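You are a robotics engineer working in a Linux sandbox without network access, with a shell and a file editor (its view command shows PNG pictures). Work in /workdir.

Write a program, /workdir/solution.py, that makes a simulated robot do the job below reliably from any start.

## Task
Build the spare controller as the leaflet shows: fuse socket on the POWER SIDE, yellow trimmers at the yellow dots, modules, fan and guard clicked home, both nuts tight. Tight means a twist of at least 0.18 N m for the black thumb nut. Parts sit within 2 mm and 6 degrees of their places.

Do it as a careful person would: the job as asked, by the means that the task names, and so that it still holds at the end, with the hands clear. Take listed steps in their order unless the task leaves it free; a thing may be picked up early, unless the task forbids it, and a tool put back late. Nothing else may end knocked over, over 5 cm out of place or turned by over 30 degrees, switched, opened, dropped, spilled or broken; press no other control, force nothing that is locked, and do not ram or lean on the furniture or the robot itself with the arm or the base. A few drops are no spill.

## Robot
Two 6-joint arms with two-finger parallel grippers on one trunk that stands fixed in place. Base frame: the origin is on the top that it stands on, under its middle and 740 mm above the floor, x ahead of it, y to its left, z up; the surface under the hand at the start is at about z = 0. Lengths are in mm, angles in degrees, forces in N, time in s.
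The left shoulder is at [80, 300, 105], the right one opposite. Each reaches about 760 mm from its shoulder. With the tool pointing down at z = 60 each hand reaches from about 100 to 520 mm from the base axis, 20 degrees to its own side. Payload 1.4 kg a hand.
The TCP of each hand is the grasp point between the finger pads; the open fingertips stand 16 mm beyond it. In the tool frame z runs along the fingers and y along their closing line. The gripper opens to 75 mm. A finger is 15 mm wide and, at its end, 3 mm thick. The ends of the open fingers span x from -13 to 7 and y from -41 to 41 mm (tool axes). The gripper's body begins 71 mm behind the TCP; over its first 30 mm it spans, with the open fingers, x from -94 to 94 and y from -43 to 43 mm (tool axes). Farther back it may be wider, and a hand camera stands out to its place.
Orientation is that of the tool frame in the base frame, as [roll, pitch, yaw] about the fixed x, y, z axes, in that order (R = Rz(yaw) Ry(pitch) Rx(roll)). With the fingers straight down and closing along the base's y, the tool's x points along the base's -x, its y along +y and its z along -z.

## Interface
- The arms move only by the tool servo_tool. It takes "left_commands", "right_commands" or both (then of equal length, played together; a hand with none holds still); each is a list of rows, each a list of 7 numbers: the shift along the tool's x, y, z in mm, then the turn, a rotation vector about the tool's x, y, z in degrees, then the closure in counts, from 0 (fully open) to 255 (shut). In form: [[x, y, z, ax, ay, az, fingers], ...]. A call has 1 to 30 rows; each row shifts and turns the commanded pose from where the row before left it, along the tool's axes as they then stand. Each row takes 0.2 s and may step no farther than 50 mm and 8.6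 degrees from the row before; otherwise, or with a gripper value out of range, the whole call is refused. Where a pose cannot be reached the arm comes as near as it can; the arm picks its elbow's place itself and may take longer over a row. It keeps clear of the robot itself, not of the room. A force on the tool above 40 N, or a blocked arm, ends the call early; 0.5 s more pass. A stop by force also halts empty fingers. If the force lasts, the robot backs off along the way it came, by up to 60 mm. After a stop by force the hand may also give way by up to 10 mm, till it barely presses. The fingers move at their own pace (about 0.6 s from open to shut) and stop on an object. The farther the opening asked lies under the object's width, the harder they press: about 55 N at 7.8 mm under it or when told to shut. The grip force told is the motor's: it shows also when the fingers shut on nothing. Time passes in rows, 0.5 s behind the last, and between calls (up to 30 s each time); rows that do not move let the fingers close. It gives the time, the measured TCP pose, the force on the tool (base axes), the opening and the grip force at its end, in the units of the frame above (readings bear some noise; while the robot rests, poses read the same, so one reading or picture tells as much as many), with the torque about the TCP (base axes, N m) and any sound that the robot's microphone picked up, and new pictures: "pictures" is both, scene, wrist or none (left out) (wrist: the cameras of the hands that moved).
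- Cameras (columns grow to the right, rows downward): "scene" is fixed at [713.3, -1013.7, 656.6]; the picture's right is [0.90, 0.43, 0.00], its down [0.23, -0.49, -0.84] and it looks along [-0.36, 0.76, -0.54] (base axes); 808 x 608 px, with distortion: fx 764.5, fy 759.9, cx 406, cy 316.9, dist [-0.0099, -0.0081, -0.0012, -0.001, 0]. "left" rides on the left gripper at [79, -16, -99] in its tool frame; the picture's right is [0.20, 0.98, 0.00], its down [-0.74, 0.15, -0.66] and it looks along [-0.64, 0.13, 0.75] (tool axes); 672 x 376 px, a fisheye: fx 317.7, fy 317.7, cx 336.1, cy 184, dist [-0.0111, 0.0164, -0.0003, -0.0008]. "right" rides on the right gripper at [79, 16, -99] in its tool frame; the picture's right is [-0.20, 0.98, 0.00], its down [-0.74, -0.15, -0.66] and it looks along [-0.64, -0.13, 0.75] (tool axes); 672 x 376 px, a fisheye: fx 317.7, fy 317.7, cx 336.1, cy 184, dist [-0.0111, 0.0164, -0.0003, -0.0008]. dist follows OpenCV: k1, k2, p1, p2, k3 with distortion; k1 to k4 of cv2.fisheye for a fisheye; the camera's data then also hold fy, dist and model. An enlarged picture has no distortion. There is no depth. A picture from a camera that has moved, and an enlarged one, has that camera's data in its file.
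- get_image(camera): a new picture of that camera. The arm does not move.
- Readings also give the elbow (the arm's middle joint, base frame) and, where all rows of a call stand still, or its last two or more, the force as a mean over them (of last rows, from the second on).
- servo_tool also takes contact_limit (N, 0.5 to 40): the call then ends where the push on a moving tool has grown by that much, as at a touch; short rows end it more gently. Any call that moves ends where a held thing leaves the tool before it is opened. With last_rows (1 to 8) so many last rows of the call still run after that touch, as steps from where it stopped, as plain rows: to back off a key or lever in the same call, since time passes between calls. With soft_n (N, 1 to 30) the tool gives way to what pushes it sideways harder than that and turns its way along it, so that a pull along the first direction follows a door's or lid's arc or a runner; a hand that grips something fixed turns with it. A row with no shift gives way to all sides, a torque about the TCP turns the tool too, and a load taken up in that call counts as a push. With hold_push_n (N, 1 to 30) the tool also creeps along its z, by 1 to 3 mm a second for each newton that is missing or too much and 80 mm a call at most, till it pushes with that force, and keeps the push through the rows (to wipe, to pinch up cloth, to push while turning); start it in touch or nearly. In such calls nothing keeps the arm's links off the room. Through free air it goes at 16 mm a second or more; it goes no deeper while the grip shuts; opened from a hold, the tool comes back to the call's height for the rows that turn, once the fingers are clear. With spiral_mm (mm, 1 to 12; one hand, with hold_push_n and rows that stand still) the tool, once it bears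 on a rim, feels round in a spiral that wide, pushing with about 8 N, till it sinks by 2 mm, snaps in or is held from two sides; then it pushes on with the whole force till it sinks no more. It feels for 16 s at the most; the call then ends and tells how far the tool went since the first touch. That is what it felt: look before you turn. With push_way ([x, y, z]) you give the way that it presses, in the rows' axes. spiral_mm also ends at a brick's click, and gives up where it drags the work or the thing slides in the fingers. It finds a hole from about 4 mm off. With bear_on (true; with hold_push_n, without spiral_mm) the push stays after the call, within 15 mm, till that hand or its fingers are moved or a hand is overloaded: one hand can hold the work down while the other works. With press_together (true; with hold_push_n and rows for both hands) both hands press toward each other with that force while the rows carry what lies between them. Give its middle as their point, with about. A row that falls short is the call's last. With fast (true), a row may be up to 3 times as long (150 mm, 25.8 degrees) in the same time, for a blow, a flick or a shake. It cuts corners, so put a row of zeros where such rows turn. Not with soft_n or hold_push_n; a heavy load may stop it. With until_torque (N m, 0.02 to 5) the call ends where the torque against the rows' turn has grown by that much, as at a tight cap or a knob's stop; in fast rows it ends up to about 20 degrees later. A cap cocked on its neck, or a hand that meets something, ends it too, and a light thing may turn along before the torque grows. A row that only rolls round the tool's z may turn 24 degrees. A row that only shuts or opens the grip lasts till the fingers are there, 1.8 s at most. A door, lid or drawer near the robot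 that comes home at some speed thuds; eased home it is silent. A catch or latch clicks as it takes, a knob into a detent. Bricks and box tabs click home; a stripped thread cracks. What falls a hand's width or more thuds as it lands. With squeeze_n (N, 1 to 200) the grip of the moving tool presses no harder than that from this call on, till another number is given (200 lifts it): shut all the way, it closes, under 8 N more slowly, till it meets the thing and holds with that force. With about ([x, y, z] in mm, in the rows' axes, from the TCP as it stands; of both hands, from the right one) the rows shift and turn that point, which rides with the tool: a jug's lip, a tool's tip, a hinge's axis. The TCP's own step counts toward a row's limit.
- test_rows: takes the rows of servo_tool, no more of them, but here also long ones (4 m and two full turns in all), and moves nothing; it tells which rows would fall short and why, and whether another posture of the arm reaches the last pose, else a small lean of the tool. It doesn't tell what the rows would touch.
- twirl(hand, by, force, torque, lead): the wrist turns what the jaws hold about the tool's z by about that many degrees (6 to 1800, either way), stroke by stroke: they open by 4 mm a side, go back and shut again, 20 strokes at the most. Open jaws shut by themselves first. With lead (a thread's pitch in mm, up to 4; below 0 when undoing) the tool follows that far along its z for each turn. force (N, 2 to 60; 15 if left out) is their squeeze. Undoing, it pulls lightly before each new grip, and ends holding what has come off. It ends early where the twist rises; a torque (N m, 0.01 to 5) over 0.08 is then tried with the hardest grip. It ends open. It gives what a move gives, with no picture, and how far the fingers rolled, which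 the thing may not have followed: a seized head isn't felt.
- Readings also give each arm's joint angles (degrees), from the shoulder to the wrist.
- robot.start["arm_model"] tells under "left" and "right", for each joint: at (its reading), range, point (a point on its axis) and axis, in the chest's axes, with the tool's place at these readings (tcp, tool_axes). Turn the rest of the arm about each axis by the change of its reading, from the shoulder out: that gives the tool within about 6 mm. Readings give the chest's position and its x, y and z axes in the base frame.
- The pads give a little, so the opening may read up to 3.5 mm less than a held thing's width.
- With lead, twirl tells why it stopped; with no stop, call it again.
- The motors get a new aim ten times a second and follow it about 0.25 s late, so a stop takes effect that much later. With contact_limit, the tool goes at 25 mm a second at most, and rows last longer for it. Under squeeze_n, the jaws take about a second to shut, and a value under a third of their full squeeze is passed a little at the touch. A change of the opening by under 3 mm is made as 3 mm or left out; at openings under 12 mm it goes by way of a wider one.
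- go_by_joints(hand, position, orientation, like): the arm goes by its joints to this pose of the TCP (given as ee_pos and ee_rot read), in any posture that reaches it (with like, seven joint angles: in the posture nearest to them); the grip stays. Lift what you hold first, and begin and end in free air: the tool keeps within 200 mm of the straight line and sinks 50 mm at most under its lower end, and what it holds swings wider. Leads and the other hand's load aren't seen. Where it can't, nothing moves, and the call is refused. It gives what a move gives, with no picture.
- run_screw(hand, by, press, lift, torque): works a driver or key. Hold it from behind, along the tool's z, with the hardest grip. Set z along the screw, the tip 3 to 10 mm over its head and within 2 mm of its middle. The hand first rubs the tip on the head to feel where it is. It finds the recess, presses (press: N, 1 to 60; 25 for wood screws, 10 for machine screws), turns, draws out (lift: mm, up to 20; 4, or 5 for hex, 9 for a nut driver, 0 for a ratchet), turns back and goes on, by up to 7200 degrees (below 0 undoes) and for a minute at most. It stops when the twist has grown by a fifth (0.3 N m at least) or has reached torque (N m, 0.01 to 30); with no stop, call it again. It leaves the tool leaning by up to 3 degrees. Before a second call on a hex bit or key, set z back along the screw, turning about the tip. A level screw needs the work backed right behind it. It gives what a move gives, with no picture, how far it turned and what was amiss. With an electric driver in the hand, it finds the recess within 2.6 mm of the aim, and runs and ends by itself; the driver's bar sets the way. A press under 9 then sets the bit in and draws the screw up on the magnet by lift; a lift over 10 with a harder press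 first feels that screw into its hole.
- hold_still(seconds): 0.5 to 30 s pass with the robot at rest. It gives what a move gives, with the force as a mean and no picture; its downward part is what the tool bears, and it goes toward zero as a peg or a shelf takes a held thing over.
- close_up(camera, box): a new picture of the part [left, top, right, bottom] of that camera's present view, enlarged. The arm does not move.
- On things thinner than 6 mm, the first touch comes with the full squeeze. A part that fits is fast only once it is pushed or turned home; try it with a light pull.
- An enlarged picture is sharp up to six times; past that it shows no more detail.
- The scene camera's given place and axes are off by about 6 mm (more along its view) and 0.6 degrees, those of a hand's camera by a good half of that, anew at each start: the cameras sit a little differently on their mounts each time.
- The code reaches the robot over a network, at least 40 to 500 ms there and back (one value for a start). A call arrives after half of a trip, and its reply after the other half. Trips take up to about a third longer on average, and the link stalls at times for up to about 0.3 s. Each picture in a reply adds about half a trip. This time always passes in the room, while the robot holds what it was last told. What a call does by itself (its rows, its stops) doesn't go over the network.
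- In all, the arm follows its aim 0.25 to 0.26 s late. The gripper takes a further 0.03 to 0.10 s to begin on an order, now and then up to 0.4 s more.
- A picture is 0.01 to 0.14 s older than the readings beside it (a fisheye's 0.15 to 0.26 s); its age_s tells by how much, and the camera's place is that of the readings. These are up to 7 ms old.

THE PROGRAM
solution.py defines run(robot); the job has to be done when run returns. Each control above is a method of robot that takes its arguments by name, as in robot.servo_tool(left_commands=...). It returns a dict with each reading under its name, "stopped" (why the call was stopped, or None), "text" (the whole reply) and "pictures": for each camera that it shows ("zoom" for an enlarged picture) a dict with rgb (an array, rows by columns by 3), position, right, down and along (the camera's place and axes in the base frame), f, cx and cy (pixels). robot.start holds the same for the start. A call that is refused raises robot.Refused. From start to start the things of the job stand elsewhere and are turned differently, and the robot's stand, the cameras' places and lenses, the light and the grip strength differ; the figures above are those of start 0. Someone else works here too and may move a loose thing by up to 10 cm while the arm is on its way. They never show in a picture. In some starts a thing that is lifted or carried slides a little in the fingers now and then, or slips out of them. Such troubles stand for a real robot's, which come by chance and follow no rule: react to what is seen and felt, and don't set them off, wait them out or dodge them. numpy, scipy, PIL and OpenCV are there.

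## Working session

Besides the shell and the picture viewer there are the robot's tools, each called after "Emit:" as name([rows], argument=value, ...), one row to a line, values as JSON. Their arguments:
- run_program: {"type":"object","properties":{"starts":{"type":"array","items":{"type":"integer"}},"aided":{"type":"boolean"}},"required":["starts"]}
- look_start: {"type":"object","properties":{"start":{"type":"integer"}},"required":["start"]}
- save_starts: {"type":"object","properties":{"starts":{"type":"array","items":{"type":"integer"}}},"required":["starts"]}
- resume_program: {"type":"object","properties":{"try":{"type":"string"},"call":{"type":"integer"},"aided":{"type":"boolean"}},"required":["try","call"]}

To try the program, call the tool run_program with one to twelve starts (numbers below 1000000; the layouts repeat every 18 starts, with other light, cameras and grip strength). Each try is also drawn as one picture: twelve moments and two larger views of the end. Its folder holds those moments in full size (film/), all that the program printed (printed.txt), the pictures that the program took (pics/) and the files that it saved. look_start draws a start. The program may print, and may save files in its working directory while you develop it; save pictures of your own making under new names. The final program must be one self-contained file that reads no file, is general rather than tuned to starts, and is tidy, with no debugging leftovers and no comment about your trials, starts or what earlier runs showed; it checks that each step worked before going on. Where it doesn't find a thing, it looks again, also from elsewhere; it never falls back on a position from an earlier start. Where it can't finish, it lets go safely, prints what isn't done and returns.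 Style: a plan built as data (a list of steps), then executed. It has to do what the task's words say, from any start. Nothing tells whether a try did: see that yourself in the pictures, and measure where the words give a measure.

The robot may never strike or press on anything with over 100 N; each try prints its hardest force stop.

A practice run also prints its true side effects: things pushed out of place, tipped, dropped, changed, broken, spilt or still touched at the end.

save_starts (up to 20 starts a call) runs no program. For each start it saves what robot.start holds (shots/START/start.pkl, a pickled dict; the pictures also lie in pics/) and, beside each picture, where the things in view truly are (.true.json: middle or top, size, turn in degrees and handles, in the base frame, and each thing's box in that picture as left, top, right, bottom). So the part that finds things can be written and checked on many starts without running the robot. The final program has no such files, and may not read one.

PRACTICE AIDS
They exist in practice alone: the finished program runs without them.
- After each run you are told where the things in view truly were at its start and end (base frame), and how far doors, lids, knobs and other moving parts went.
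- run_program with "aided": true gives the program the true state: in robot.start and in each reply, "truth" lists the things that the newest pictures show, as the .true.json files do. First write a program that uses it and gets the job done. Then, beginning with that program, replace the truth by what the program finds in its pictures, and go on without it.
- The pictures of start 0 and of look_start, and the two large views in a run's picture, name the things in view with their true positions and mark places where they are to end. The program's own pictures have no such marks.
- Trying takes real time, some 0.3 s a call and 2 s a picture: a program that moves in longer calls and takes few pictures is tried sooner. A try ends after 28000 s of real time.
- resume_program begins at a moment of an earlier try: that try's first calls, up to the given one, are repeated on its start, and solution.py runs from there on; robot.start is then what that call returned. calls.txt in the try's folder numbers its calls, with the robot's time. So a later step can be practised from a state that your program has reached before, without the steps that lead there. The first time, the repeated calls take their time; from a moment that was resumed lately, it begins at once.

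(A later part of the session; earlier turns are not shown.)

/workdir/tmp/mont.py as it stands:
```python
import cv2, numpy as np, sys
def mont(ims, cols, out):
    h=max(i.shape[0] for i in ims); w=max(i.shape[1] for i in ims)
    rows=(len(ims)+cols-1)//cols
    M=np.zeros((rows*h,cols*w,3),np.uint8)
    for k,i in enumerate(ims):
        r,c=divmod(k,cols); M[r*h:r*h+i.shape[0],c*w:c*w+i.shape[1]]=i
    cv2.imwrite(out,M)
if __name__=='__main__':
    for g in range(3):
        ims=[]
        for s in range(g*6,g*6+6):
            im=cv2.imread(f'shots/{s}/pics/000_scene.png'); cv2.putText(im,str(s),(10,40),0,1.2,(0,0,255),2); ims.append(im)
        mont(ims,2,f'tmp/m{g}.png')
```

```bash
cd /workdir; for d in runs/040* runs/041*; do echo "== $d"; grep -v -E ' lag |spot |  >' $d/log.txt | grep -B2 -E 'TROUBLE.*not where it was' | grep -E 'route|sight' | cut -c1-130; done; ls runs/041_start40/v | head -5; cat dev/lib.py | head -80
```

```text
== runs/040_start22
== runs/040_start26
69 sight base 0.00x0.00/0.00 [ 0.  0.  0.  0.  0. -0.]
69 TROUBLE board  the base is not where it was @ persist>fit>offer>enter>look_again>sight
82 route board right  [   1.1    4.    30.     0.6  236.2 -401.1   10.3]
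85 sight board 0.12x0.23/0.92 [ 1.14  2.07 -2.09  0.45 -0.    0.46]
85 TROUBLE board  the board is not where it was @ persist>fit>fetch>take>pick>reach_for>sight
659 route fuse right  [   2.8    4.    19.    33.   364.  -371.     3.5]
662 sight fuse 0.98x0.30/1.00 [-1.37  1.32  0.74  1.16  0.35  0.19]
662 TROUBLE fuse  the fuse is not where it was @ persist>fit>fetch>take>pick>reach_for>sight
675 route fuse right  [   3.     4.    19.    33.   362.7 -368.2    3.5]
678 sight fuse 0.97x0.31/1.00 [-0.15 -0.73  0.33  1.29  1.13 -0.09]
678 TROUBLE fuse  the fuse is not where it was @ persist>fit>fetch>take>pick>reach_for>sight
691 route fuse right  [   3.     4.    19.    32.5  362.8 -370.6    3.7]
694 sight fuse 0.98x0.29/1.00 [ 0.01  1.98  0.56  1.43 -0.17  0.01]
694 TROUBLE fuse  the fuse is not where it was @ persist>fit>fetch>take>pick>reach_for>sight
701 route fuse right  [   3.6    4.    19.    33.   362.8 -368.5    3.5]
704 sight fuse 0.98x0.29/1.00 [-0.23 -1.24  0.7   1.1   0.31  0.5 ]
704 TROUBLE fuse  the fuse is not where it was @ persist>fit>fetch>take>pick>reach_for>sight
739 route fuse right  [   2.5    4.    19.     4.8  273.3 -246.2   10.4]
742 sight fuse 0.38x0.88/1.00 [ -3.96 -12.16   4.23   2.49  -1.43   0.  ]
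742 TROUBLE fuse  the fuse is not where it was @ persist>fit>fetch>take>pick>reach_for>sight
== runs/040_start30
624 sight board 0.56x0.71/0.36 [-0.48  4.74 -0.91 -0.05  0.07  0.3 ]
624 TROUBLE fuse  the board is not where it was @ persist>fit>offer>enter>look_again>sight
660 sight board 0.49x0.74/0.33 [ 0.22  4.32 -0.9  -0.02  0.33  0.37]
660 TROUBLE fuse  the board is not where it was @ persist>fit>offer>enter>look_again>sight
== runs/040_start36
135 sight base 0.00x0.00/0.00 [ 0.  0.  0.  0.  0. -0.]
135 TROUBLE board  the base is not where it was @ persist>fit>offer>enter>look_again>sight
160 sight base 0.00x0.00/0.00 [ 0.  0.  0.  0.  0. -0.]
160 TROUBLE board  the base is not where it was @ persist>fit>offer>enter>look_again>sight
== runs/041_start19
107 route driver right  [   2.5    4.    14.2   49.   225.2 -157.9    8. ]
110 sight driver 0.01x0.05/1.00 [ 0.84  1.04  1.1   0.    0.02 -0.01]
110 TROUBLE driver 1  the driver is not where it was @ persist>fit>fetch>take>pick>reach_for>sight
661 route fuse right  [   2.3    4.    19.    48.4  329.3 -349.9    5.1]
664 sight fuse 0.41x0.87/1.00 [ 1.16  1.2   0.54 -0.87  0.18 -0.38]
664 TROUBLE fuse  the fuse is not where it was @ persist>fit>fetch>take>pick>reach_for>sight
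671 route fuse right  [   3.     1.6   19.    47.5  329.6 -348.5    5.4]
674 sight fuse 0.38x0.91/1.00 [ 1.97 -1.88 -0.57 -0.74  1.15 -1.91]
674 TROUBLE fuse  the fuse is not where it was @ persist>fit>fetch>take>pick>reach_for>sight
== runs/041_start20
509 route radio right  [   2.3    4.    12.4   54.3  390.  -377.3   14.9]
512 sight radio 0.22x0.33/1.00 [ 1.53  5.12 -3.67 -0.11  0.07  1.15]
512 TROUBLE radio  the radio is not where it was @ persist>fit>fetch>take>pick>reach_for>sight
== runs/041_start21
== runs/041_start23
63 route board right  [  2.9   4.   13.8  49.1 185.6 315.   16.4]
67 sight board 0.38x0.63/0.96 [ 5.54  6.17 -1.98 -0.44 -1.98 -1.3 ]
67 TROUBLE board  the board is not where it was @ persist>fit>fetch>take>pick>reach_for>sight
== runs/041_start24
634 route hood left  [  2.6   4.   56.6  54.3 417.  858.9  22.8]
637 sight hood 0.45x0.90/0.75 [ 7.52 14.76  0.49  1.3  -0.56  0.31]
637 TROUBLE hood  the hood is not where it was @ persist>fit>fetch>take>pick>reach_for>sight
644 route hood left  [  2.8   4.   56.6  54.3 416.8 858.7  22.6]
647 sight hood 0.45x0.90/0.77 [ 4.66 12.25  4.26  0.54 -0.44 -0.21]
647 TROUBLE hood  the hood is not where it was @ persist>fit>fetch>take>pick>reach_for>sight
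== runs/041_start25
68 route driver right  [  2.8   4.   14.2  43.  354.4 -45.    8. ]
71 sight driver 0.00x0.06/1.00 [ 0.  0.  0.  0. -0. -0.]
71 TROUBLE driver 1  the driver is not where it was @ persist>fit>fetch>take>pick>reach_for>sight
678 route fuse right  [   3.7    4.    19.    23.7  386.4 -314.5    9.2]
681 sight fuse 0.43x0.84/1.00 [ 1.01 -3.89 -4.    0.34 -0.19 -1.85]
681 TROUBLE fuse  the fuse is not where it was @ persist>fit>fetch>take>pick>reach_for>sight
688 route fuse right  [   4.     4.    19.    23.6  384.3 -314.9    8. ]
691 sight fuse 0.39x0.82/1.00 [ 1.48 -2.45 -0.38  0.48 -0.02 -0.88]
691 TROUBLE fuse  the fuse is not where it was @ persist>fit>fetch>take>pick>reach_for>sight
== runs/041_start27
== runs/041_start40
136 route driver left  [  2.4   4.   14.2  48.7  80.3 541.8   8. ]
139 sight driver 0.01x0.05/1.00 [-0.21 -0.09 -0.19 -0.01 -0.04  0.05]
139 TROUBLE driver 2  the driver is not where it was @ persist>fit>fetch>take>pick>reach_for>sight
406 route radio left  [  2.3   4.   12.4  51.  139.  585.6  14.5]
409 sight radio 0.25x0.27/1.00 [ 4.08 -4.4  -4.37  0.62  0.27 -1.73]
409 TROUBLE radio  the radio is not where it was @ persist>fit>fetch>take>pick>reach_for>sight
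655 route fuse left  [  1.    4.    7.   12.  138.9 530.6  10.6]
658 sight fuse 0.49x0.77/1.00 [ 0.52  2.16 -2.15 -0.04  1.15  0.46]
658 TROUBLE fuse  the fuse is not where it was @ persist>fit>fetch>take>pick>reach_for>sight
689 route hood left  [  2.5   4.   56.6  54.5 477.8 815.1  23.1]
692 sight hood 0.45x0.90/0.67 [ 2.66  9.02  1.15  0.58 -0.91 -0.9 ]
692 TROUBLE hood  the hood is not where it was @ persist>fit>fetch>take>pick>reach_for>sight
0019.pkl
0019_mount.jpg
0020.pkl
0020_calibrate.jpg
0023.pkl
"""loads the source pieces into one namespace"""
import glob,os,re,time
T0=time.time()
def source(upto='z'):
    return ''.join(open(f).read() for f in sorted(glob.glob('/workdir/src/*.py')) if os.path.basename(f)[0]<=upto)
COUNT=[0]; LAST=[0]; LOG=[]
def DEV(tag,view=None,fits=(),data=None,quiet=False):
    if quiet is None: LAST[0]=data; return
    if tag=='set down': data=np.r_[data,LAST[0]]
    txt=tag+' '+' '.join(f'{f.edges:.2f}x{f.paints:.2f}/{f.shown:.2f}' for s,f in fits if f.spread is not None or len(fits)==1)
    n=COUNT[0]
    if view is not None and not quiet and os.path.basename(os.getcwd())!='workdir':
        os.makedirs('v',exist_ok=True)
        cv2.imwrite(f'v/{n:04d}_{tag.replace(" ","_")}.jpg',draw(view,[(s,f.pose,c) for (s,f),c in zip(fits,[(0,255,255),(0,0,255)]+[(0,255,255)]*20)],1,f'{n} '+txt),[1,88])
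        pickle.dump(dict(n=n,tag=tag,lens=view.lens,camera=view.camera,grey=view.grey,fits=[(NAMEOF.get(id(s)),f.pose) for s,f in fits],blockers=[(NAMEOF.get(id(s),s.solids),p) for s,p in view.blockers if s is not BACKDROP and s is not STAND and s not in ARM_LINKS],jpg=cv2.imencode('.jpg',np.uint8(view.rgb.clip(0,255)),[1,96])[1]),open(f'v/{n:04d}.pkl','wb'))
    line=f'{n} {txt} '+(f'[wall {time.time()-T0:.0f} cpu {time.process_time():.0f}] ' if tag.startswith('CHECKP') else '')+('' if data is None else data if isinstance(data,str) else np.array2string(np.asarray(data,float),precision=1 if np.abs(data).max()>20 else 2,separator=' '))
    if os.path.basename(os.getcwd())!='workdir': open('log.txt','a').write(line+'\n')
    elif not quiet: print(line)
exec(compile(source(os.environ.get('UPTO','z')),'solution_src','exec'))
import pickle,sys,time,json
np.set_printoptions(precision=2,suppress=True,linewidth=200)
def draw(v,items,sc=1.0,txt=''):
    im=cv2.resize(np.uint8(v.rgb[...,::-1].clip(0,255)),None,fx=sc,fy=sc,interpolation=cv2.INTER_AREA if sc<1 else cv2.INTER_CUBIC)
    for shape,T,col in items:
        e,s,a,p,_=v.outline(shape,T,2500)
        if len(e)==0: continue
        px=(v.project(carry(T,shape.edge_points(e,s,carry(inv(T),v.eye))))+.5)*sc-.5
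        for u,w in np.round(px).astype(int):
            if 0<=w<im.shape[0] and 0<=u<im.shape[1]: im[w,u]=col
    for k,t in enumerate(txt.split('\n')): cv2.putText(im,t,(3,13+14*k),0,.45,(255,255,255),1)
    return im
def mont(ims, cols, out='/workdir/tmp/a.png'):
    h=max(i.shape[0] for i in ims); w=max(i.shape[1] for i in ims)
    M=np.zeros(((len(ims)+cols-1)//cols*h,cols*w,3),np.uint8)
    for k,i in enumerate(ims):
        r,c=divmod(k,cols); M[r*h:r*h+i.shape[0],c*w:c*w+i.shape[1]]=i
    cv2.imwrite(out,M)
def readT(r,h):
    T=pose(r[h+'_ee_pos']); T[:3,:3]=Rotation.from_euler('xyz',r[h+'_ee_rot'],degrees=True).as_matrix(); return T
def whites(start):
    d=pickle.load(open(f'/workdir/shots/{start}/start.pkl','rb'))
    return {c:grey_tone(p['rgb']) for c,p in d['pictures'].items()}
def truth(start):
    seen={}
    for c in ['scene','left','right']:
        for t in json.load(open(f'/workdir/shots/{start%18}/pics/000_{c}.true.json'))['things']: seen[(t['name'],tuple(t['centre']))]=t
    return list(seen.values())

NAMEOF={id(k.shape):n for n,k in KINDS.items()}
def load_view(run,n):
    d=pickle.load(open(f'{run}/v/{n:04d}.pkl','rb')); K=d['lens']
    v=View(dict(rgb=cv2.imdecode(d['jpg'],1),f=K[0,0],cx=K[0,2]+.5,cy=K[1,2]+.5),d['camera'],d['grey'])
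    v.blockers=[(KINDS[s].shape if isinstance(s,str) else Shape(s),p) for s,p in d['blockers']]
    return v,d['fits']
class Counted:
    """counts the calls, and logs what was heard"""
    def __init__(s,robot): s.robot=robot; s.start=robot.start; s.Refused=robot.Refused
    def __getattr__(s,name):
        f=getattr(s.robot,name)
        def call(**k):
            r=f(**k); COUNT[0]+=1
            open('replies.txt','a').write(f'--- {COUNT[0]} {name} { {a:(b if not a.endswith("commands") else len(b)) for a,b in k.items()} }\n{r["text"]}\n')
            if name not in('close_up','get_image'):
                x=[l for l in r['text'].split('\n') if not re.match(r'(time_s|(left|right)_[a-z_ ]+:|chest|(left|right) joints allow)',l) and l.strip()]
                if x or r['stopped']: DEV('   >',data=name+' '+' | '.join(x)[:330]+(f" STOPPED {r['stopped']}"[:150] if r['stopped'] else ''))
            return r
        return call
def trouble_text(e):
    import traceback
    if isinstance(e,Trouble): return str(e)[:200]+' @ '+'>'.join(f.name for f in traceback.extract_tb(e.__traceback__))
    return 'EXC '+''.join(traceback.format_exception(e))[-1500:]
def checkpoint(job,tag):
    for a in job.arms: a.reply={k:v for k,v in a.reply.items() if k!='pictures'}
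    b=job.bench; seen,bare=b.seen,b.bare; b.seen,b.bare=np.packbits(seen),np.packbits(bare)
    j=job.journey
    if not any(a.held for a in job.arms): job.journey=None
    job.was_clicked=job.robot.clicked
    class P(pickle.Pickler):
        def persistent_id(s,o): return o.name if isinstance(o,Kind) else 'LINK' if isinstance(o,Link) else None
    import gzip
```

```bash
cd /workdir; cat tmp/mm.py; python tmp/mm.py tmp/a.png 4 x0.7 runs/041_start19/v/0110_*.jpg runs/041_start19/v/0664_*.jpg runs/041_start20/v/0512_*.jpg runs/041_start23/v/0067_*.jpg runs/041_start24/v/0637_*.jpg runs/041_start25/v/0071_*.jpg runs/041_start25/v/0681_*.jpg runs/041_start40/v/0139_*.jpg runs/041_start40/v/0409_*.jpg runs/041_start40/v/0658_*.jpg runs/041_start40/v/0692_*.jpg runs/041_start19/v/0511_*.jpg
```

```text
import sys,cv2
sys.path.insert(0,'/workdir/tmp')
from mont import mont
out=sys.argv[1]; cols=int(sys.argv[2]); 
sc=1.0; fs=sys.argv[3:]
if fs[0].startswith('x'): sc=float(fs[0][1:]); fs=fs[1:]
ims=[]
for f in fs:
    im=cv2.imread(f)
    if sc!=1: im=cv2.resize(im,None,fx=sc,fy=sc,interpolation=cv2.INTER_AREA if sc<1 else cv2.INTER_CUBIC)
    cv2.putText(im,f.split('/')[-1][:-4],(4,16),0,0.55,(0,0,255),1); ims.append(im)
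mont(ims,cols,out)
```

View /workdir/tmp/a.png

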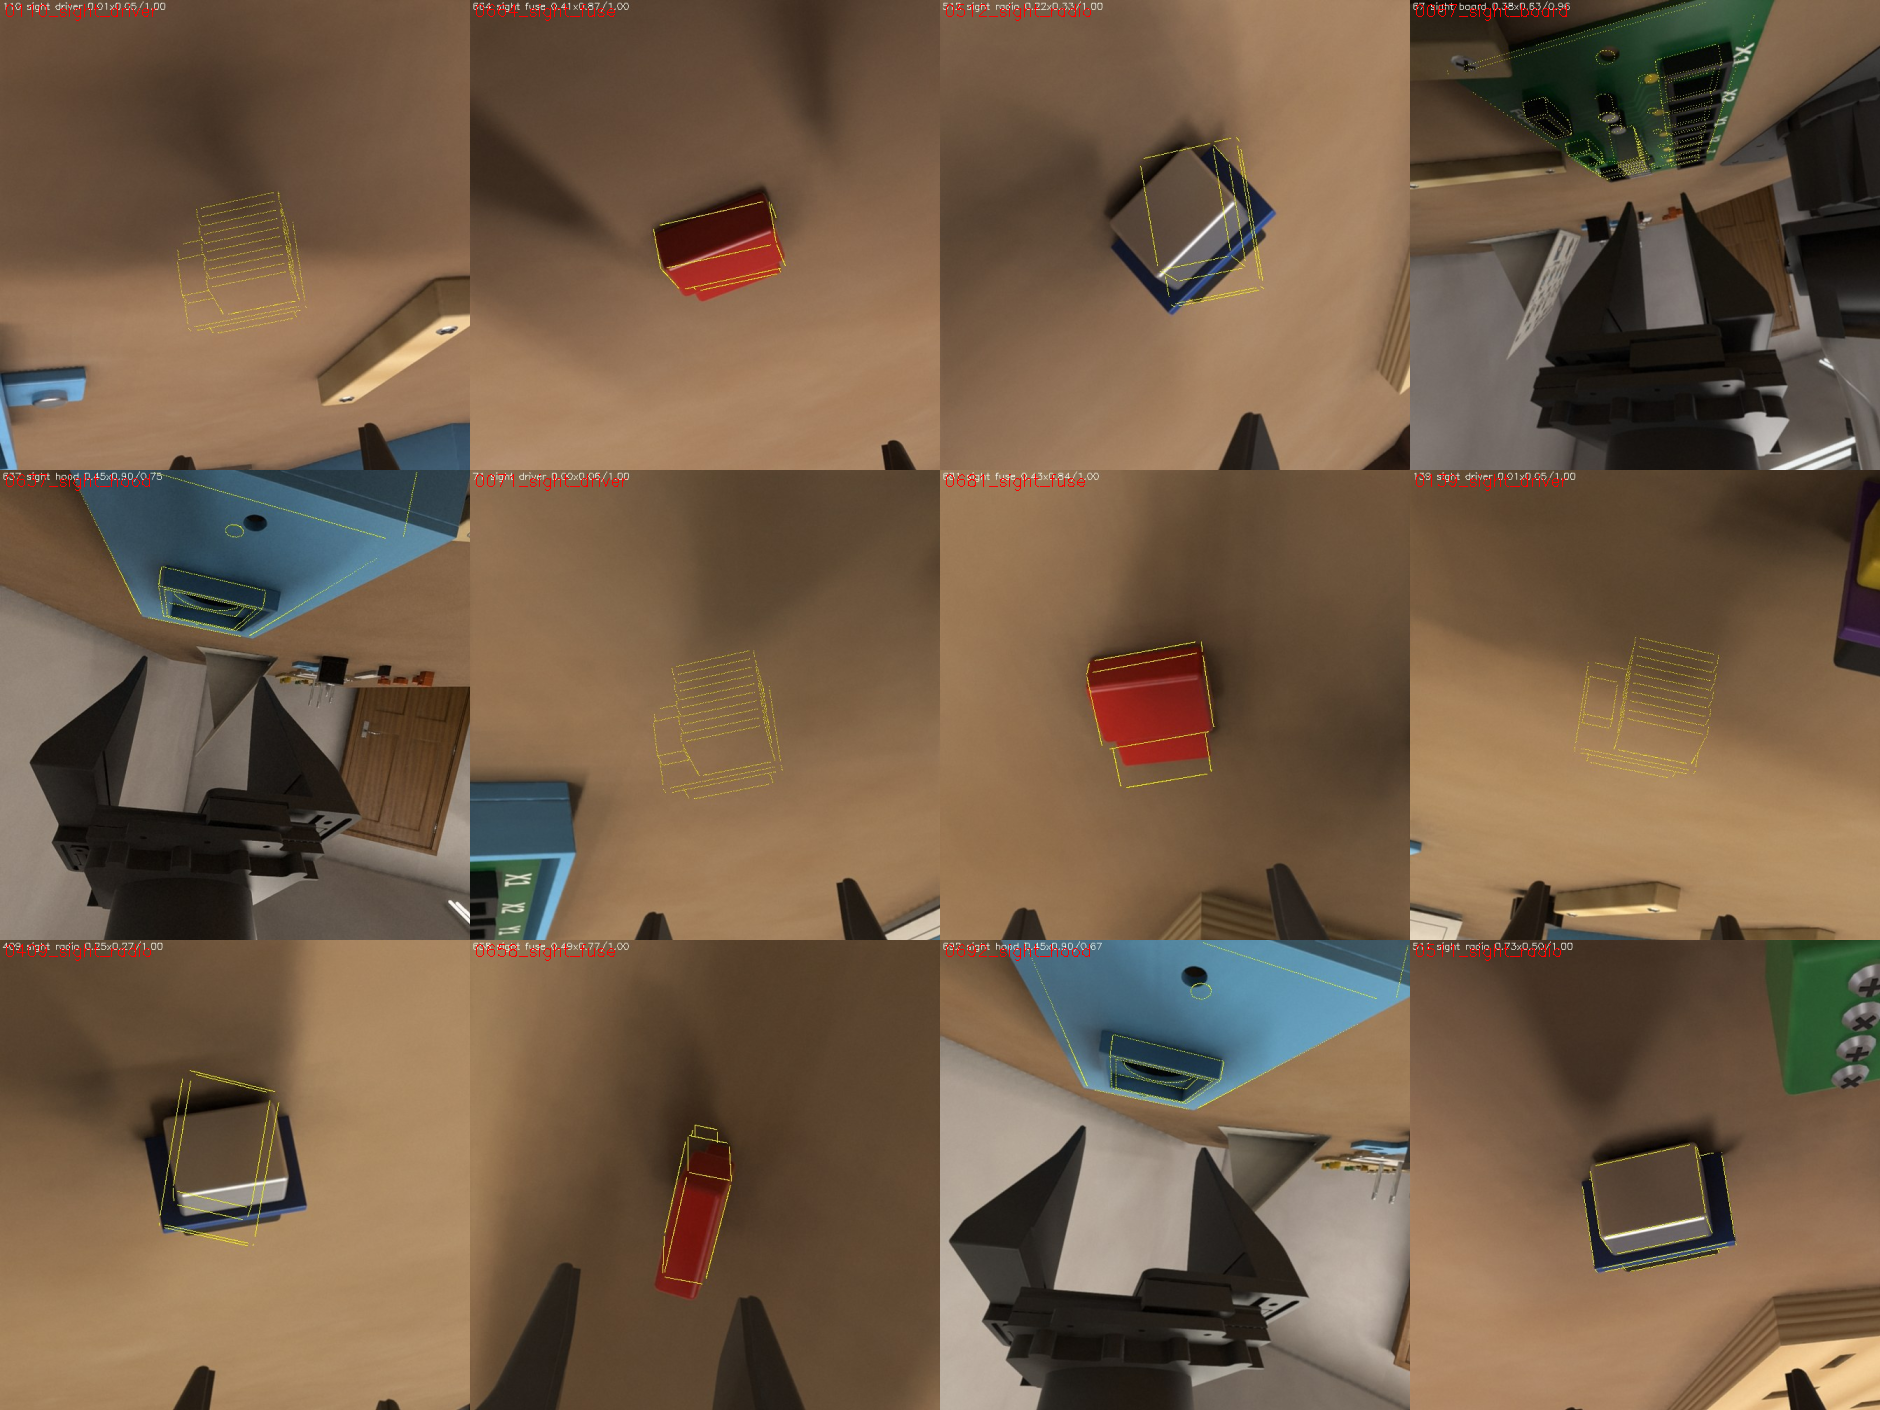

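```bash
cd /workdir; cat src/f_bench.py; sed -n '/^class Fit/,$p' src/d_view.py
```

```text
# ---------------------------------------------------------------- the bench

MAP_CORNER, MAP_SIZE = np.array([-500, -1000]), (1500, 2000)
CLUTTER_HEIGHT = 22
GOOD_FIT = 0.42


@dataclass(eq=False)
class Thing:
    kind: Kind
    pose: np.ndarray
    error: float = 4.0      # how far off its pose may be
    seated: bool = False

    @property
    def middle(self):
        return carry(self.pose, self.kind.shape.middle)

    @property
    def foot(self):
        return carry(self.pose, self.kind.shape.corners)[:, 2].min()

    def towing_point(self, way):
        """A point on its top, so far back that a pull along this way does not tip it."""
        corners = carry(self.pose, self.kind.shape.corners) - self.middle
        half = min(abs(corners @ way).max(), 1 / abs(way @ self.pose[:3, :3] / np.ptp(self.kind.shape.corners, axis=0) * 2).max())
        return self.middle + corners[:, 2].max() * UP + way * np.clip(half - 3.2 * corners[:, 2].max(), 4 - half, 0)

    def spans(self, point):
        """Whether a point lies over or under it."""
        return (abs(carry(inv(self.pose), point))[:2] < self.kind.shape.bounds[0, 1, :2]).all()


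def on_map(grid, points):
    cells = np.clip(np.round(points[..., :2] - MAP_CORNER).astype(int), 0, np.array(MAP_SIZE) - 1)
    return grid[cells[..., 1], cells[..., 0]]


def nearest(kind, frame, reference):
    """Of the poses in which a part looks the same, the one nearest to a reference."""
    return min((frame @ turn for turn in kind.turns), key=lambda each: norm(turn_of(inv(reference) @ each)))


def levelled(view, kind, fit):
    """The fit of a part that rests level, if that does about as well."""
    for rest, turn in itertools.product([*kind.rests, *kind.fallen], kind.turns):
        up = (fit.pose @ turn)[:3, :3] @ rest[2, :3]
        if angle_between(up, UP) < 6 and kind.shape.radius < 45:
            middle = carry(fit.pose, kind.shape.middle)
            guess = pose(middle) @ aligning(up, UP) @ pose(-middle) @ fit.pose
            level = view.refine(kind.shape, guess, (5, 5, 3, 0.5, 0.5, 5), 1)
            return level if level.score > fit.score - 0.06 else fit
    return fit


class Bench:
    """What is known of the things on the bench, and of the room that they leave."""

    def __init__(self, arms):
        self.arms, self.things = arms, []
        self.seen, self.bare = np.zeros((2, *MAP_SIZE[::-1]), bool)

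    def all(self, name):
        return [thing for thing in self.things if thing.kind.name == name]

    def one(self, name):
        return self.all(name)[0]

    def lacks(self, name):
        return KINDS[name].count - len(self.all(name))

    def loose(self, name=None):
        held = [arm.held for arm in self.arms]
        return [thing for thing in (self.all(name) if name else self.things)
                if thing.kind.pinches and not thing.seated and thing not in held]

    def fixtures(self):
        return [(STAND, np.eye(4))] + [(BACKDROP, leaflet.pose) for leaflet in self.all("leaflet")]

    def veil(self, view, *but):
        """Tells a view what may hide things in it."""
        things = [(thing.kind.shape, thing.pose) for thing in self.things if thing not in but]
        view.blockers = self.fixtures() + things + view.arms

    def level(self, point, *but):
        """The height at which a thing would lie at this point."""
        return max([thing.pose[2, 3] + thing.kind.floor for thing in self.things
                    if thing.kind.floor and thing not in but and thing.spans(point)], default=0.0)

    def put(self, thing, frame):
        """Notes where a loose thing was seen. Its height is known better than the cameras tell it."""
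        thing.pose = frame
        gap = thing.foot - (self.level(thing.middle, thing) if thing.kind.shape.radius < 45 else 0)
        if abs(gap) < 8 + 4 * thing.error and thing.kind.name != "board":
            thing.pose = moved(frame, -gap * UP)

    def heights(self, arm, *but, clutter=CLUTTER_HEIGHT):
        """A map of the heights that this arm's hand has to clear."""
        others = [body for other in self.arms for body in other.bodies(other.parked)[:1 if other is arm else None]]
        bodies = [(shape, frame, 8.0) for shape, frame in self.fixtures() + others]
        bodies += [(thing.kind.shape, thing.pose, thing.error) for thing in self.things
                   if thing not in (*but, arm.held) and thing.kind.name != "leaflet"]
        solids = [(carry(frame, np.r_[solid.foot, solid.top]), margin)
                  for shape, frame, margin in bodies for solid in shape.solids]
        grid = np.float32(self.seen & ~self.bare) * clutter
        layer = np.zeros_like(grid)
        for corners, margin in sorted(solids, key=lambda solid: solid[0][:, 2].max()):
            paint_over(layer, corners[:, :2] - MAP_CORNER, corners[:, 2].max(), margin)
        return np.maximum(grid, layer)

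    def chart(self, view):
        """Notes where the view shows bare bench, and where something unknown."""
        self.veil(view)
        ground = inv(view.camera) @ pose((*MAP_CORNER, 4))
        seen, bare = (cv2.warpPerspective(np.uint8(mask), view.lens @ ground[:3, [0, 1, 3]], MAP_SIZE,
                                          flags=cv2.WARP_INVERSE_MAP | cv2.INTER_NEAREST)
                      for mask in (~view.covered(margin=8), view.bench > 0.5))
        ahead = np.add.outer(ground[2, 1] * np.arange(MAP_SIZE[1]), ground[2, 0] * np.arange(MAP_SIZE[0]))
        seen = (seen > 0) & (ahead + ground[2, 3] > 0)
        odd = cv2.morphologyEx(np.uint8(seen & (bare == 0)), cv2.MORPH_OPEN, np.ones((7, 7)))
        self.seen |= seen
        self.bare[seen] = odd[seen] == 0

    def taken(self, thing):
        """Whether a thing of about this size is known in its place already."""
        radius = thing.kind.shape.radius
        return any(norm(other.middle - thing.middle) < (0.9 if other.kind is thing.kind else 0.6) * radius
                   for other in self.things if 0.5 < other.kind.shape.radius / radius < 2)

    def within_station(self, point):
        bases = self.all("base")
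        return not bases or norm(point[:2] - bases[0].middle[:2]) < 560

    def sightings(self, view, kind, close):
        """Fits of a kind of part to the unexplained patches of its paint, the best first."""
        radius, fits = kind.shape.radius, []
        give = 1 if radius < 30 or kind.name in ("base", "board", "hood") else 0.3 if close else 0.03
        spread = (radius / 2, radius / 2, 4 if close else give * (1.5 + radius / 25), 3 * give, 3 * give, 15)
        for pixel in view.seeds(kind)[:12]:
            level = self.level(view.on_level(pixel, 12)[0]) if radius < 45 else 0
            point = view.on_level(pixel, level + 10)[0]
            if not self.within_station(point):
                continue
            attitudes = kind.attitudes(15 if radius < 45 else 7.5)
            fit = view.locate(kind, [kind.resting(each, point, level) for each in attitudes], 0.8 * radius, spread)
            if close and fit.score < 0.65 and fit.paints > 0.3 and (kind.lying or kind.name == "board"):
                leans = [spin(z=way) @ spin(x=25 if kind.lying else 8) @ spin(z=-way) for way in range(0, 360, 60)]
                guesses = [kind.resting(lean @ each, point, level) for lean in leans for each in attitudes]
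                fit = max(fit, view.locate(kind, guesses, 0.8 * radius, (10, 10, 4, 12, 12, 15), keep=10),
                          key=lambda each: each.score)
            fits.append(levelled(view, kind, fit) if close else fit)
        return sorted(fits, key=lambda fit: -fit.score * fit.shown ** 0.5)

    def spot(self, view, name, close=False):
        """Adds such things of a kind as are lacking and show in the view."""
        kind = KINDS[name]
        if not self.lacks(name):
            return
        self.veil(view)
        for fit in self.sightings(view, kind, close):
            thing = Thing(kind, fit.pose, 1.5 if close else 5.0)
            self.put(thing, fit.pose)
            if fit.score * fit.shown ** 0.5 > GOOD_FIT and fit.shown > 0.5 and self.lacks(name) and not self.taken(thing):
                self.things.append(thing)
                DEV("spot " + name, view, [(kind.shape, fit)], np.r_[thing.middle, fit.pose[2, 3] - thing.pose[2, 3]], quiet=True)

    def spot_leaflet(self, view):
        """The leaflet leans somewhere along a long side of the base."""
        self.veil(view)
        base = self.one("base")
        level = pose(base.middle * (1, 1, 0), (0, 0, heading(base.pose[:3, 0])))
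        guesses = [level @ turn @ pose((x, y, 0)) for turn in base.kind.turns
                   for x in (-40, 0, 40) for y in range(190, 260, 20)]
        fit = max((view.refine(LEAFLET, guess, (20, 20, 0.1, 0.1, 0.1, 5), 20, 200) for guess in guesses),
                  key=lambda fit: fit.score * fit.shown ** 0.5)
        if fit.score < 0.1:
            raise Trouble("the leaflet is not to be seen")
        self.things.append(Thing(KINDS["leaflet"], fit.pose))
class Fit:
    """A shape's pose in a view, with the shares of its edges and paints that bear it out."""
    pose: np.ndarray
    edges: float = 0.0
    paints: float = 0.0
    shown: float = 0.0
    spread: np.ndarray = None

    @property
    def score(self):
        return self.edges * self.paints

    @property
    def likely(self):
        """Whether it will do for a thing that was expected there; glare may have paled its paints."""
        return self.edges * self.paints ** 0.5 > 0.45


class View:
    """An enlarged picture, free of distortion, and the pose of its camera."""

    def __init__(self, picture, camera, grey):
        self.rgb = np.float32(picture["rgb"])
        self.lens = lens_matrix(picture)
        self.focal, self.centre = self.lens[0, 0], self.lens[:2, 2]
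        self.size = np.array(self.rgb.shape[1::-1])
        self.camera, self.grey, self.blurs = camera, np.float32(grey), {}
        self.arms, self.blockers = [], []       # the shapes and poses of the arms, and of all that hides things

    @property
    def eye(self):
        return self.camera[:3, 3]

    def blurred(self, width):
        width = 2 ** (round(2 * np.log2(width)) / 2)
        if width not in self.blurs:
            self.blurs[width] = cv2.GaussianBlur(self.rgb, (0, 0), width)
        return self.blurs[width]

    def tones_at(self, pixels, blur=0.8):
        return tones(lookup(self.blurred(blur), pixels)) - self.grey

    def project(self, points):
        seen = carry(inv(self.camera), points)
        return self.centre + self.focal * seen[..., :2] / np.maximum(seen[..., 2:], 1)

    def rays(self, pixels):
        rays = np.c_[(pixels - self.centre) / self.focal, np.ones(len(pixels))]
        return rays / norm(rays, axis=1)[:, None] @ self.camera[:3, :3].T

    def on_level(self, pixels, height):
        rays = self.rays(np.atleast_2d(pixels))
        return self.eye + rays * ((height - self.eye[2]) / np.minimum(rays[:, 2:], -1e-3))

    def scale(self, point):
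        """Pixels to a millimetre at a point."""
        return self.focal / max(carry(inv(self.camera), point)[2], 1)

    def inside(self, pixels, margin=0):
        return ((pixels >= margin) & (pixels <= self.size - 1 - margin)).all(-1)

    def cast(self, shape, frame, pixels):
        return shape.cast(carry(inv(frame), self.eye), self.rays(pixels) @ frame[:3, :3])

    def hidden(self, pixels, depth):
        """Where a known thing stands nearer than these depths."""
        covered = np.zeros(len(pixels), bool)
        for shape, frame in self.blockers:
            covered |= self.cast(shape, frame, pixels)[0] < depth
        return covered

    def outline(self, shape, frame, samples):
        """Samples of the edges that show: edge, share along it, normal, and the paint each side."""
        eye = carry(inv(frame), self.eye)
        normals = shape.normals[shape.sides]
        facing = (normals * (eye - shape.edges[:, :1])).sum(2) > 0
        sharp = (normals[:, 0] * normals[:, 1]).sum(1) < 0.6
        ends = self.project(carry(frame, shape.edges.reshape(-1, 3))).reshape(-1, 2, 2)
        lengths = norm(ends[:, 1] - ends[:, 0], axis=1)
        lengths *= (facing[:, 0] != facing[:, 1]) | (facing.all(1) & sharp)
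        lengths = np.where(lengths > 1.5, np.minimum(lengths, self.size.max()), 0)
        marks = np.arange(0.5, samples) * lengths.sum() / samples
        edge = np.minimum(np.searchsorted(lengths.cumsum(), marks), len(lengths) - 1)
        share = 1 - (lengths.cumsum()[edge] - marks) / (lengths[edge] + 1e-9)
        share = np.clip(share, 0.06, 0.94)
        points = shape.edges[edge, 0] + share[:, None] * np.diff(shape.edges[edge], axis=1)[:, 0]
        pixels, depth = self.project(carry(frame, points)), norm(points - eye, axis=1)
        along = (ends[edge, 1] - ends[edge, 0]) / (lengths[edge, None] + 1e-9)
        across = along[:, ::-1] * (1, -1)
        depths, faces = zip(*(self.cast(shape, frame, pixels + side * across) for side in (-0.3, 0.3)))
        slack = 0.25 + 2.5 / self.scale(carry(frame, shape.middle))
        shows = abs(np.minimum(*depths) - depth) < slack
        beside = [self.cast(shape, frame, pixels + side * across) for side in (-2.0, 2.0)]
        paints = np.array([np.where(face < 0, ANY, shape.paints[face]) for _, face in beside]).T
        bend = (shape.normals[faces[0]] * shape.normals[faces[1]]).sum(1)
        step = abs(np.minimum(depths[0], 1e5) - np.minimum(depths[1], 1e5))
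        shows &= (paints[:, 0] != paints[:, 1]) | (bend < 0.6) | (step > 2 * slack)
        clear = shows & self.inside(pixels, 3)
        for side in (-3.0, 3.0):
            clear[clear] = ~self.hidden((pixels + side * across)[clear], depth[clear])
        return edge[clear], share[clear], across[clear], paints[clear], clear.sum() / max(shows.sum(), 1)

    def find_edges(self, pixels, across, paints, reach):
        """Along each normal: how far off the likeliest edges lie, their merits and their strengths."""
        stride = max(1.0, round(reach / 14))
        steps = np.arange(-np.ceil(reach / stride) - 3, np.ceil(reach / stride) + 4) * stride
        lines = pixels[:, None] + steps[:, None] * across[:, None]
        along = 1.5 * stride * across[:, None, ::-1] * (1, -1)
        image = self.blurred(0.7 * stride)
        colours = sum(lookup(image, lines + side * along) for side in (-1, 0, 1)) / 3
        slope = norm(colours[:, 2:] - colours[:, :-2], axis=2) / (colours[:, 1:-1].mean(2) + 40)
        strength = slope[:, 2:-2]
        peak = (strength >= slope[:, 1:-3]) & (strength > slope[:, 3:-1]) & (strength > 0.03)
        tone = tones(colours) - self.grey
        merit = peak * strength / (strength + 0.12)
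        differ = paints[:, :1] != paints[:, 1:]
        for side, (own, far) in enumerate(((tone[:, 1:-5], tone[:, 5:-1]), (tone[:, 5:-1], tone[:, 1:-5]))):
            paint = paints[:, side, None]
            good, other = likeness(own, paint), likeness(far, paint)
            merit *= np.where(differ & (paint != ANY), (0.2 + 0.8 * good) * (1 - 0.7 * other), 1)
        rows = np.arange(len(pixels))[:, None]
        best = np.argsort(-merit * np.exp(-0.5 * (steps[3:-3] / reach) ** 2), 1)[:, :4]
        before, at, after = (slope[rows, best + k] for k in (1, 2, 3))
        fine = np.clip(0.5 * (before - after) / np.minimum(before - 2 * at + after, -1e-6), -0.5, 0.5)
        return steps[3 + best] + fine * stride, merit[rows, best], (merit[rows, best] > 0) * at / (at + 0.12)

    def refine(self, shape, guess, spread, reach, samples=900, axes=np.eye(4), start=None):
        """Fits the shape's edges, within reach (mm) of a start, to a guess with this spread (mm, degrees)."""
        pivot, prior = pose(shape.middle), inv(scatter_of(spread, axes) @ scatter_of(spread, axes).T)
        frame, scale = guess if start is None else start, self.scale(carry(guess, shape.middle))
        reach = float(np.clip(reach * scale, 3, 48))
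        for reach in [reach] + [r for r in (28, 14, 7) if r < reach] + [3]:
            edge, share, across, paints, shown = self.outline(shape, frame, samples if reach < 4 else min(samples, 350))
            if len(edge) < 15:
                return Fit(guess)
            points = carry(frame, shape.edge_points(edge, share, carry(inv(frame), self.eye)))
            pixels = self.project(points)
            levers = np.c_[across * self.focal, ((self.centre - pixels) * across).sum(1)] @ self.camera[:3, :3].T
            levers /= carry(inv(self.camera), points)[:, 2:]
            rates = np.c_[levers, np.radians(np.cross(points - carry(frame, shape.middle), levers))]
            worth = np.where(paints[:, 0] != paints[:, 1], 1.0, 0.3)
            step, hessian, miss, strength = best_step(
                rates, worth, *self.find_edges(pixels, across, paints, reach), reach,
                prior, offset(frame @ pivot, guess @ pivot))
            frame = nudged(frame @ pivot, step) @ inv(pivot)
        beyond = pixels + max(3, 1.2 * scale) * across * np.where(paints[:, :1] == ANY, -1, 1)
        spill = likeness(self.tones_at(beyond), paints.min(1)) * ((paints == ANY).sum(1) == 1)
        edges = (abs(miss) < max(1.2, 0.25 * scale)) * np.minimum(strength / 0.45, 1) * (1 - 0.8 * spill)
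        return Fit(frame, np.average(edges, weights=worth), self.agreement(shape, frame), shown, inv(hessian))

    def hunt(self, shape, guess, spread, starts=(), axes=np.eye(4)):
        """Refines from many starts, as edges that run side by side lead a single fit astray."""
        pivot, scatter, random = pose(shape.middle), scatter_of(spread, axes), np.random.default_rng(0)

        def attempt(start):
            fit = self.refine(shape, guess, spread, 1.6, 300, axes, start)
            stray = np.linalg.solve(scatter, offset(guess @ pivot, fit.pose @ pivot))
            return fit.edges * fit.paints ** 0.5 - 0.004 * stray @ stray, fit

        best = max(map(attempt, [guess, *starts]), key=lambda each: each[0])
        for width in np.linspace(1.2, 0.4, 36):
            if best[1].edges < (0.92 if width > 0.9 else 0.85):
                start = nudged(best[1].pose @ pivot, scatter @ random.normal(size=6) * width) @ inv(pivot)
                best = max(best, attempt(start), key=lambda each: each[0])
        return self.refine(shape, guess, spread, 0.5, axes=axes, start=best[1].pose)

    def agreement(self, shape, frame):
        """How well the shape's paints show where this pose puts them."""
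        corners = self.project(carry(frame, shape.corners))
        low, high = np.clip([corners.min(0), corners.max(0)], 0, self.size - 1)
        pixels = np.stack(np.meshgrid(*np.linspace(low, high, 44).T), -1).reshape(-1, 2)
        depth, face = self.cast(shape, frame, pixels)
        shows = (face >= 0) & (shape.paints[face] != ANY)
        shows[shows] = ~self.hidden(pixels[shows], depth[shows])
        if shows.sum() < 10:
            return 0.0
        paints = shape.paints[face[shows]]
        good = np.minimum(1.5 * likeness(self.tones_at(pixels[shows]), paints), 1)
        return np.average(good, weights=np.bincount(paints)[paints] ** -0.5)

    def search(self, shape, guesses, reach, cells=26):
        """Slides the shape's painted image over the picture; gives the shifted guesses, best first."""
        middle = carry(guesses[0], shape.middle)
        cell = 2 * shape.radius * self.scale(middle) / cells
        half, slide = cells // 2 + 3, int(np.ceil(reach * self.scale(middle) / cell))
        steps = np.arange(-half - slide, half + slide + 1) * cell
        field_ = self.project(middle) + np.stack(np.meshgrid(steps, steps), -1)
        tone = self.tones_at(field_, max(0.5, 0.25 * cell))
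        flat = field_.reshape(-1, 2)
        known = self.inside(flat) & ~self.hidden(flat, norm(middle - self.eye) - shape.radius / 3)
        known = known.reshape(tone.shape[:2])
        paints = np.setdiff1d(shape.paints, ANY)
        maps = {paint: np.float32(known * (np.minimum(1.5 * likeness(tone, paint), 1) - 0.4))
                for paint in paints}
        own = np.max([maps[paint] for paint in paints], 0)
        window = field_[slide:len(steps) - slide, slide:len(steps) - slide] - self.project(middle)
        results = []
        for guess in guesses:
            anchor = carry(guess, shape.middle)
            face = self.cast(shape, guess, window.reshape(-1, 2) + self.project(anchor))[1]
            drawn = np.where(face < 0, -1, shape.paints[face]).reshape(window.shape[:2])
            halo = np.float32(cv2.dilate(np.uint8(drawn >= 0), np.ones((5, 5))) & (drawn < 0))
            score = -0.4 * cv2.matchTemplate(own, halo / max(halo.sum(), 1), cv2.TM_CCORR)
            areas = {paint: (drawn == paint).sum() for paint in paints}
            total = sum(area ** 0.5 for area in areas.values())
            for paint, area in areas.items():
                if area:
                    mask = np.float32((drawn == paint) / area ** 0.5 / total)
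                    score += cv2.matchTemplate(maps[paint], mask, cv2.TM_CCORR)
            row, column = np.unravel_index(score.argmax(), score.shape)
            spot = self.on_level(field_[row + half, column + half], anchor[2])[0]
            results.append((score[row, column], moved(guess, spot - anchor)))
        return sorted(results, key=lambda result: -result[0])

    def locate(self, kind, guesses, reach, spread, keep=8, apart=20):
        """The best fit of a part that lies within reach of one of these guesses."""
        starts, best, most = [], None, 0.0
        for score, start in self.search(kind.shape, guesses, reach):
            if score > 0.1 and len(starts) < keep and all(kind.apart(start, other) > apart for other in starts):
                starts.append(start)
                fit = self.refine(kind.shape, start, spread, 1.5 + kind.shape.radius / 10, 300)
                if fit.score + score > most:
                    best, most = fit.pose, fit.score + score
        return self.refine(kind.shape, best, spread, 1 + kind.shape.radius / 30) if starts else Fit(guesses[0])

    def covered(self, paints=None, margin=3.0):
        """The pixels that known things take up, or those of their solids that have these paints."""
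        mask = np.zeros(self.rgb.shape[:2], np.uint8)
        for shape, frame in self.blockers:
            for solid in shape.solids:
                corners = carry(frame, np.r_[solid.foot, solid.top])
                depth = carry(inv(self.camera), corners)[:, 2] - 40
                if (paints is None or solid.paint in paints) and depth.max() > 0:
                    cuts = [a + (b - a) * s / (s - t) for a, s in zip(corners[depth > 0], depth[depth > 0])
                            for b, t in zip(corners[depth < 0], depth[depth < 0])]
                    pixels = self.project(np.array([*corners[depth > 0], *cuts]))
                    paint_over(mask, pixels, 1, min(margin * self.focal / (depth.max() + 40), 40))
        return mask > 0

    @cached_property
    def tone(self):
        return tones(self.blurred(0.8)) - self.grey

    @cached_property
    def bench(self):
        return likeness(self.tone, PAINT["bench"])

    def seeds(self, kind):
        """The pixels at the middle of such patches of the kind's paint as no known thing explains."""
        alike = "other", kind.key, {"green": "board", "white": "metal"}.get(kind.key)
        mask = likeness(self.tone, PAINT[kind.key]) > np.maximum(self.bench, 0.5)
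        mask = np.uint8(mask & ~self.covered(alike))
        mask = cv2.morphologyEx(mask, cv2.MORPH_CLOSE, np.ones((7, 7)))
        _, _, boxes, middles = cv2.connectedComponentsWithStats(mask)
        sizes = [area / (self.scale(point) * kind.shape.radius) ** 2
                 for area, point in zip(boxes[:, 4], self.on_level(middles, 0))]
        return [middles[i] for i in np.argsort(sizes)[::-1] if i and 0.025 < sizes[i] < 6]
```

```bash
cd /workdir; cat tmp/rr.py; python tmp/rr.py 041_start21 108 124; grep -E '  >' runs/041_start21/log.txt | tail -12 | head -4 | cut -c1-420; grep -n 'out of reach' runs/040_start22/log.txt | head -3 | cut -c1-400
```

```text
import sys,re
run,a,b=sys.argv[1],int(sys.argv[2]),int(sys.argv[3])
for blk in open(f'/workdir/runs/{run}/replies.txt').read().split('--- ')[1:]:
    n=int(blk.split()[0])
    if a<=n<=b and 'close_up' not in blk[:30]:
        head=blk.split('\n')[0]; h='left' if 'left' in head else 'right'
        g=lambda k:(re.search(h+'_'+k+r': (.*)',blk) or [0,''])[1].replace(' ','')
        x=[l for l in blk.split('\n')[1:] if not re.match(r'(time_s|(left|right)_[a-z_ ]+:|chest|(left|right) joints allow)',l) and l.strip()]
        print(n,head.split()[1][:5],re.sub(r".*commands': |'|push_way.*",'',head)[:22] if 'servo' in head else '',g('ee_pos'),g('joint angles'),g('ft_force'),g('gripper_width'),' '.join(x)[:90])
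108 servo 1} [289.5,439.2,75.8] [-27.3,11.7,0.0,103.5,68.3,89.2,-28.7] [-1.0,0.2,-1.9] 29.2 
109 servo 1} [289.2,439.8,76.1] [-27.4,11.7,0.0,103.4,68.3,89.2,-28.6] [0.4,0.3,-1.6] 29.2 
110 servo 4} [289.1,441.2,67.0] [-27.5,12.0,0.0,105.1,66.1,89.5,-28.6] [0.6,0.2,0.8] 29.2 
111 servo 9} [288.9,440.0,36.7] [-27.4,13.9,0.0,110.0,59.5,89.2,-28.7] [0.1,0.7,0.1] 29.2 
112 servo 5, contact_limit: 6} [288.9,439.3,32.9] [-27.3,14.2,0.0,110.5,58.7,89.2,-28.7] [-1.1,-0.3,0.5] 29.2 stopped in row 5 (left hand): the force on the tool changed by as much as was asked; the c
113 go_by  [289.0,439.6,32.8] [-27.4,14.2,0.0,110.5,58.6,89.2,-28.7] [-0.3,-0.5,-0.7] 29.2 
114 servo 1} [289.0,439.7,32.8] [-27.4,14.2,0.0,110.5,58.6,89.2,-28.7] [-0.8,0.9,-0.1] 38.2 
115 servo 6} [289.0,440.0,71.8] [-27.4,11.6,0.0,104.5,67.1,89.2,-28.7] [-0.3,-0.5,-0.6] 38.2 
118 servo 29} [254.9,412.4,324.3] [-27.1,-16.3,0.0,72.9,87.3,90.2,-13.8] [-0.1,0.0,-1.8] 38.2 left hand out of reach, approached as far as the arm can: row 11 (row 11: joint 4 at its e
119 go_by  [255.0,412.5,324.4] [-27.1,-16.2,0.0,72.8,87.3,90.2,-13.9] [0.1,-0.5,0.7] 38.2 
120 servo 20} [247.7,405.6,348.2] [-27.0,-18.8,0.0,69.7,87.2,90.5,-9.6] [0.8,-0.3,0.0] 38.2 left hand out of reach, approached as far as the arm can: row 3 (row 3: joint 4 at its end
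121 go_by  [247.8,405.8,348.3] [-27.0,-18.8,0.0,69.6,87.3,90.6,-9.7] [0.9,-0.1,0.5] 38.2 
122 servo 19} [241.8,398.0,369.5] [-26.0,-20.6,0.0,66.5,87.3,91.4,-5.2] [0.9,0.0,-1.6] 38.2 left hand out of reach, approached as far as the arm can: row 3 (row 3: joint 4 at its end
123 go_by  [241.6,398.5,369.5] [-26.2,-20.6,0.0,66.5,87.3,91.3,-5.4] [-0.1,-0.1,-0.7] 38.2 
124 servo 18} [238.7,393.0,376.9] [-26.2,-21.5,0.0,65.4,87.4,90.7,-3.5] [-0.2,-0.5,-2.5] 38.2 left hand out of reach, approached as far as the arm can: row 2 (row 2: joint 4 at its end
112    >  servo_tool stopped in row 5 (left hand): the force on the tool changed by as much as was asked; the commanded pose now lies on the row's line, as far along as the tool got STOPPED stopped in row 5 (left hand): the force on the tool changed by as much as was asked; the commanded pose now lies on the row's line, as far al
118    >  servo_tool left hand out of reach, approached as far as the arm can: row 11 (row 11: joint 4 at its end (1 is at the shoulder); short by 21.0 mm and 4.0 degrees)
120    >  servo_tool left hand out of reach, approached as far as the arm can: row 3 (row 3: joint 4 at its end (1 is at the shoulder); short by 24.0 mm and 5.0 degrees)
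122    >  servo_tool left hand out of reach, approached as far as the arm can: row 3 (row 3: joint 4 at its end (1 is at the shoulder); short by 24.0 mm and 5.0 degrees)
466:626    >  servo_tool right hand out of reach, approached as far as the arm can: row 4 (row 4: joint 4 at its end (1 is at the shoulder); short by 31.0 mm and 5.0 degrees)
467:626 TROUBLE getting bearings  the right arm was stopped: out of reach @ persist>get_bearings>search>survey>face>travel>go
```

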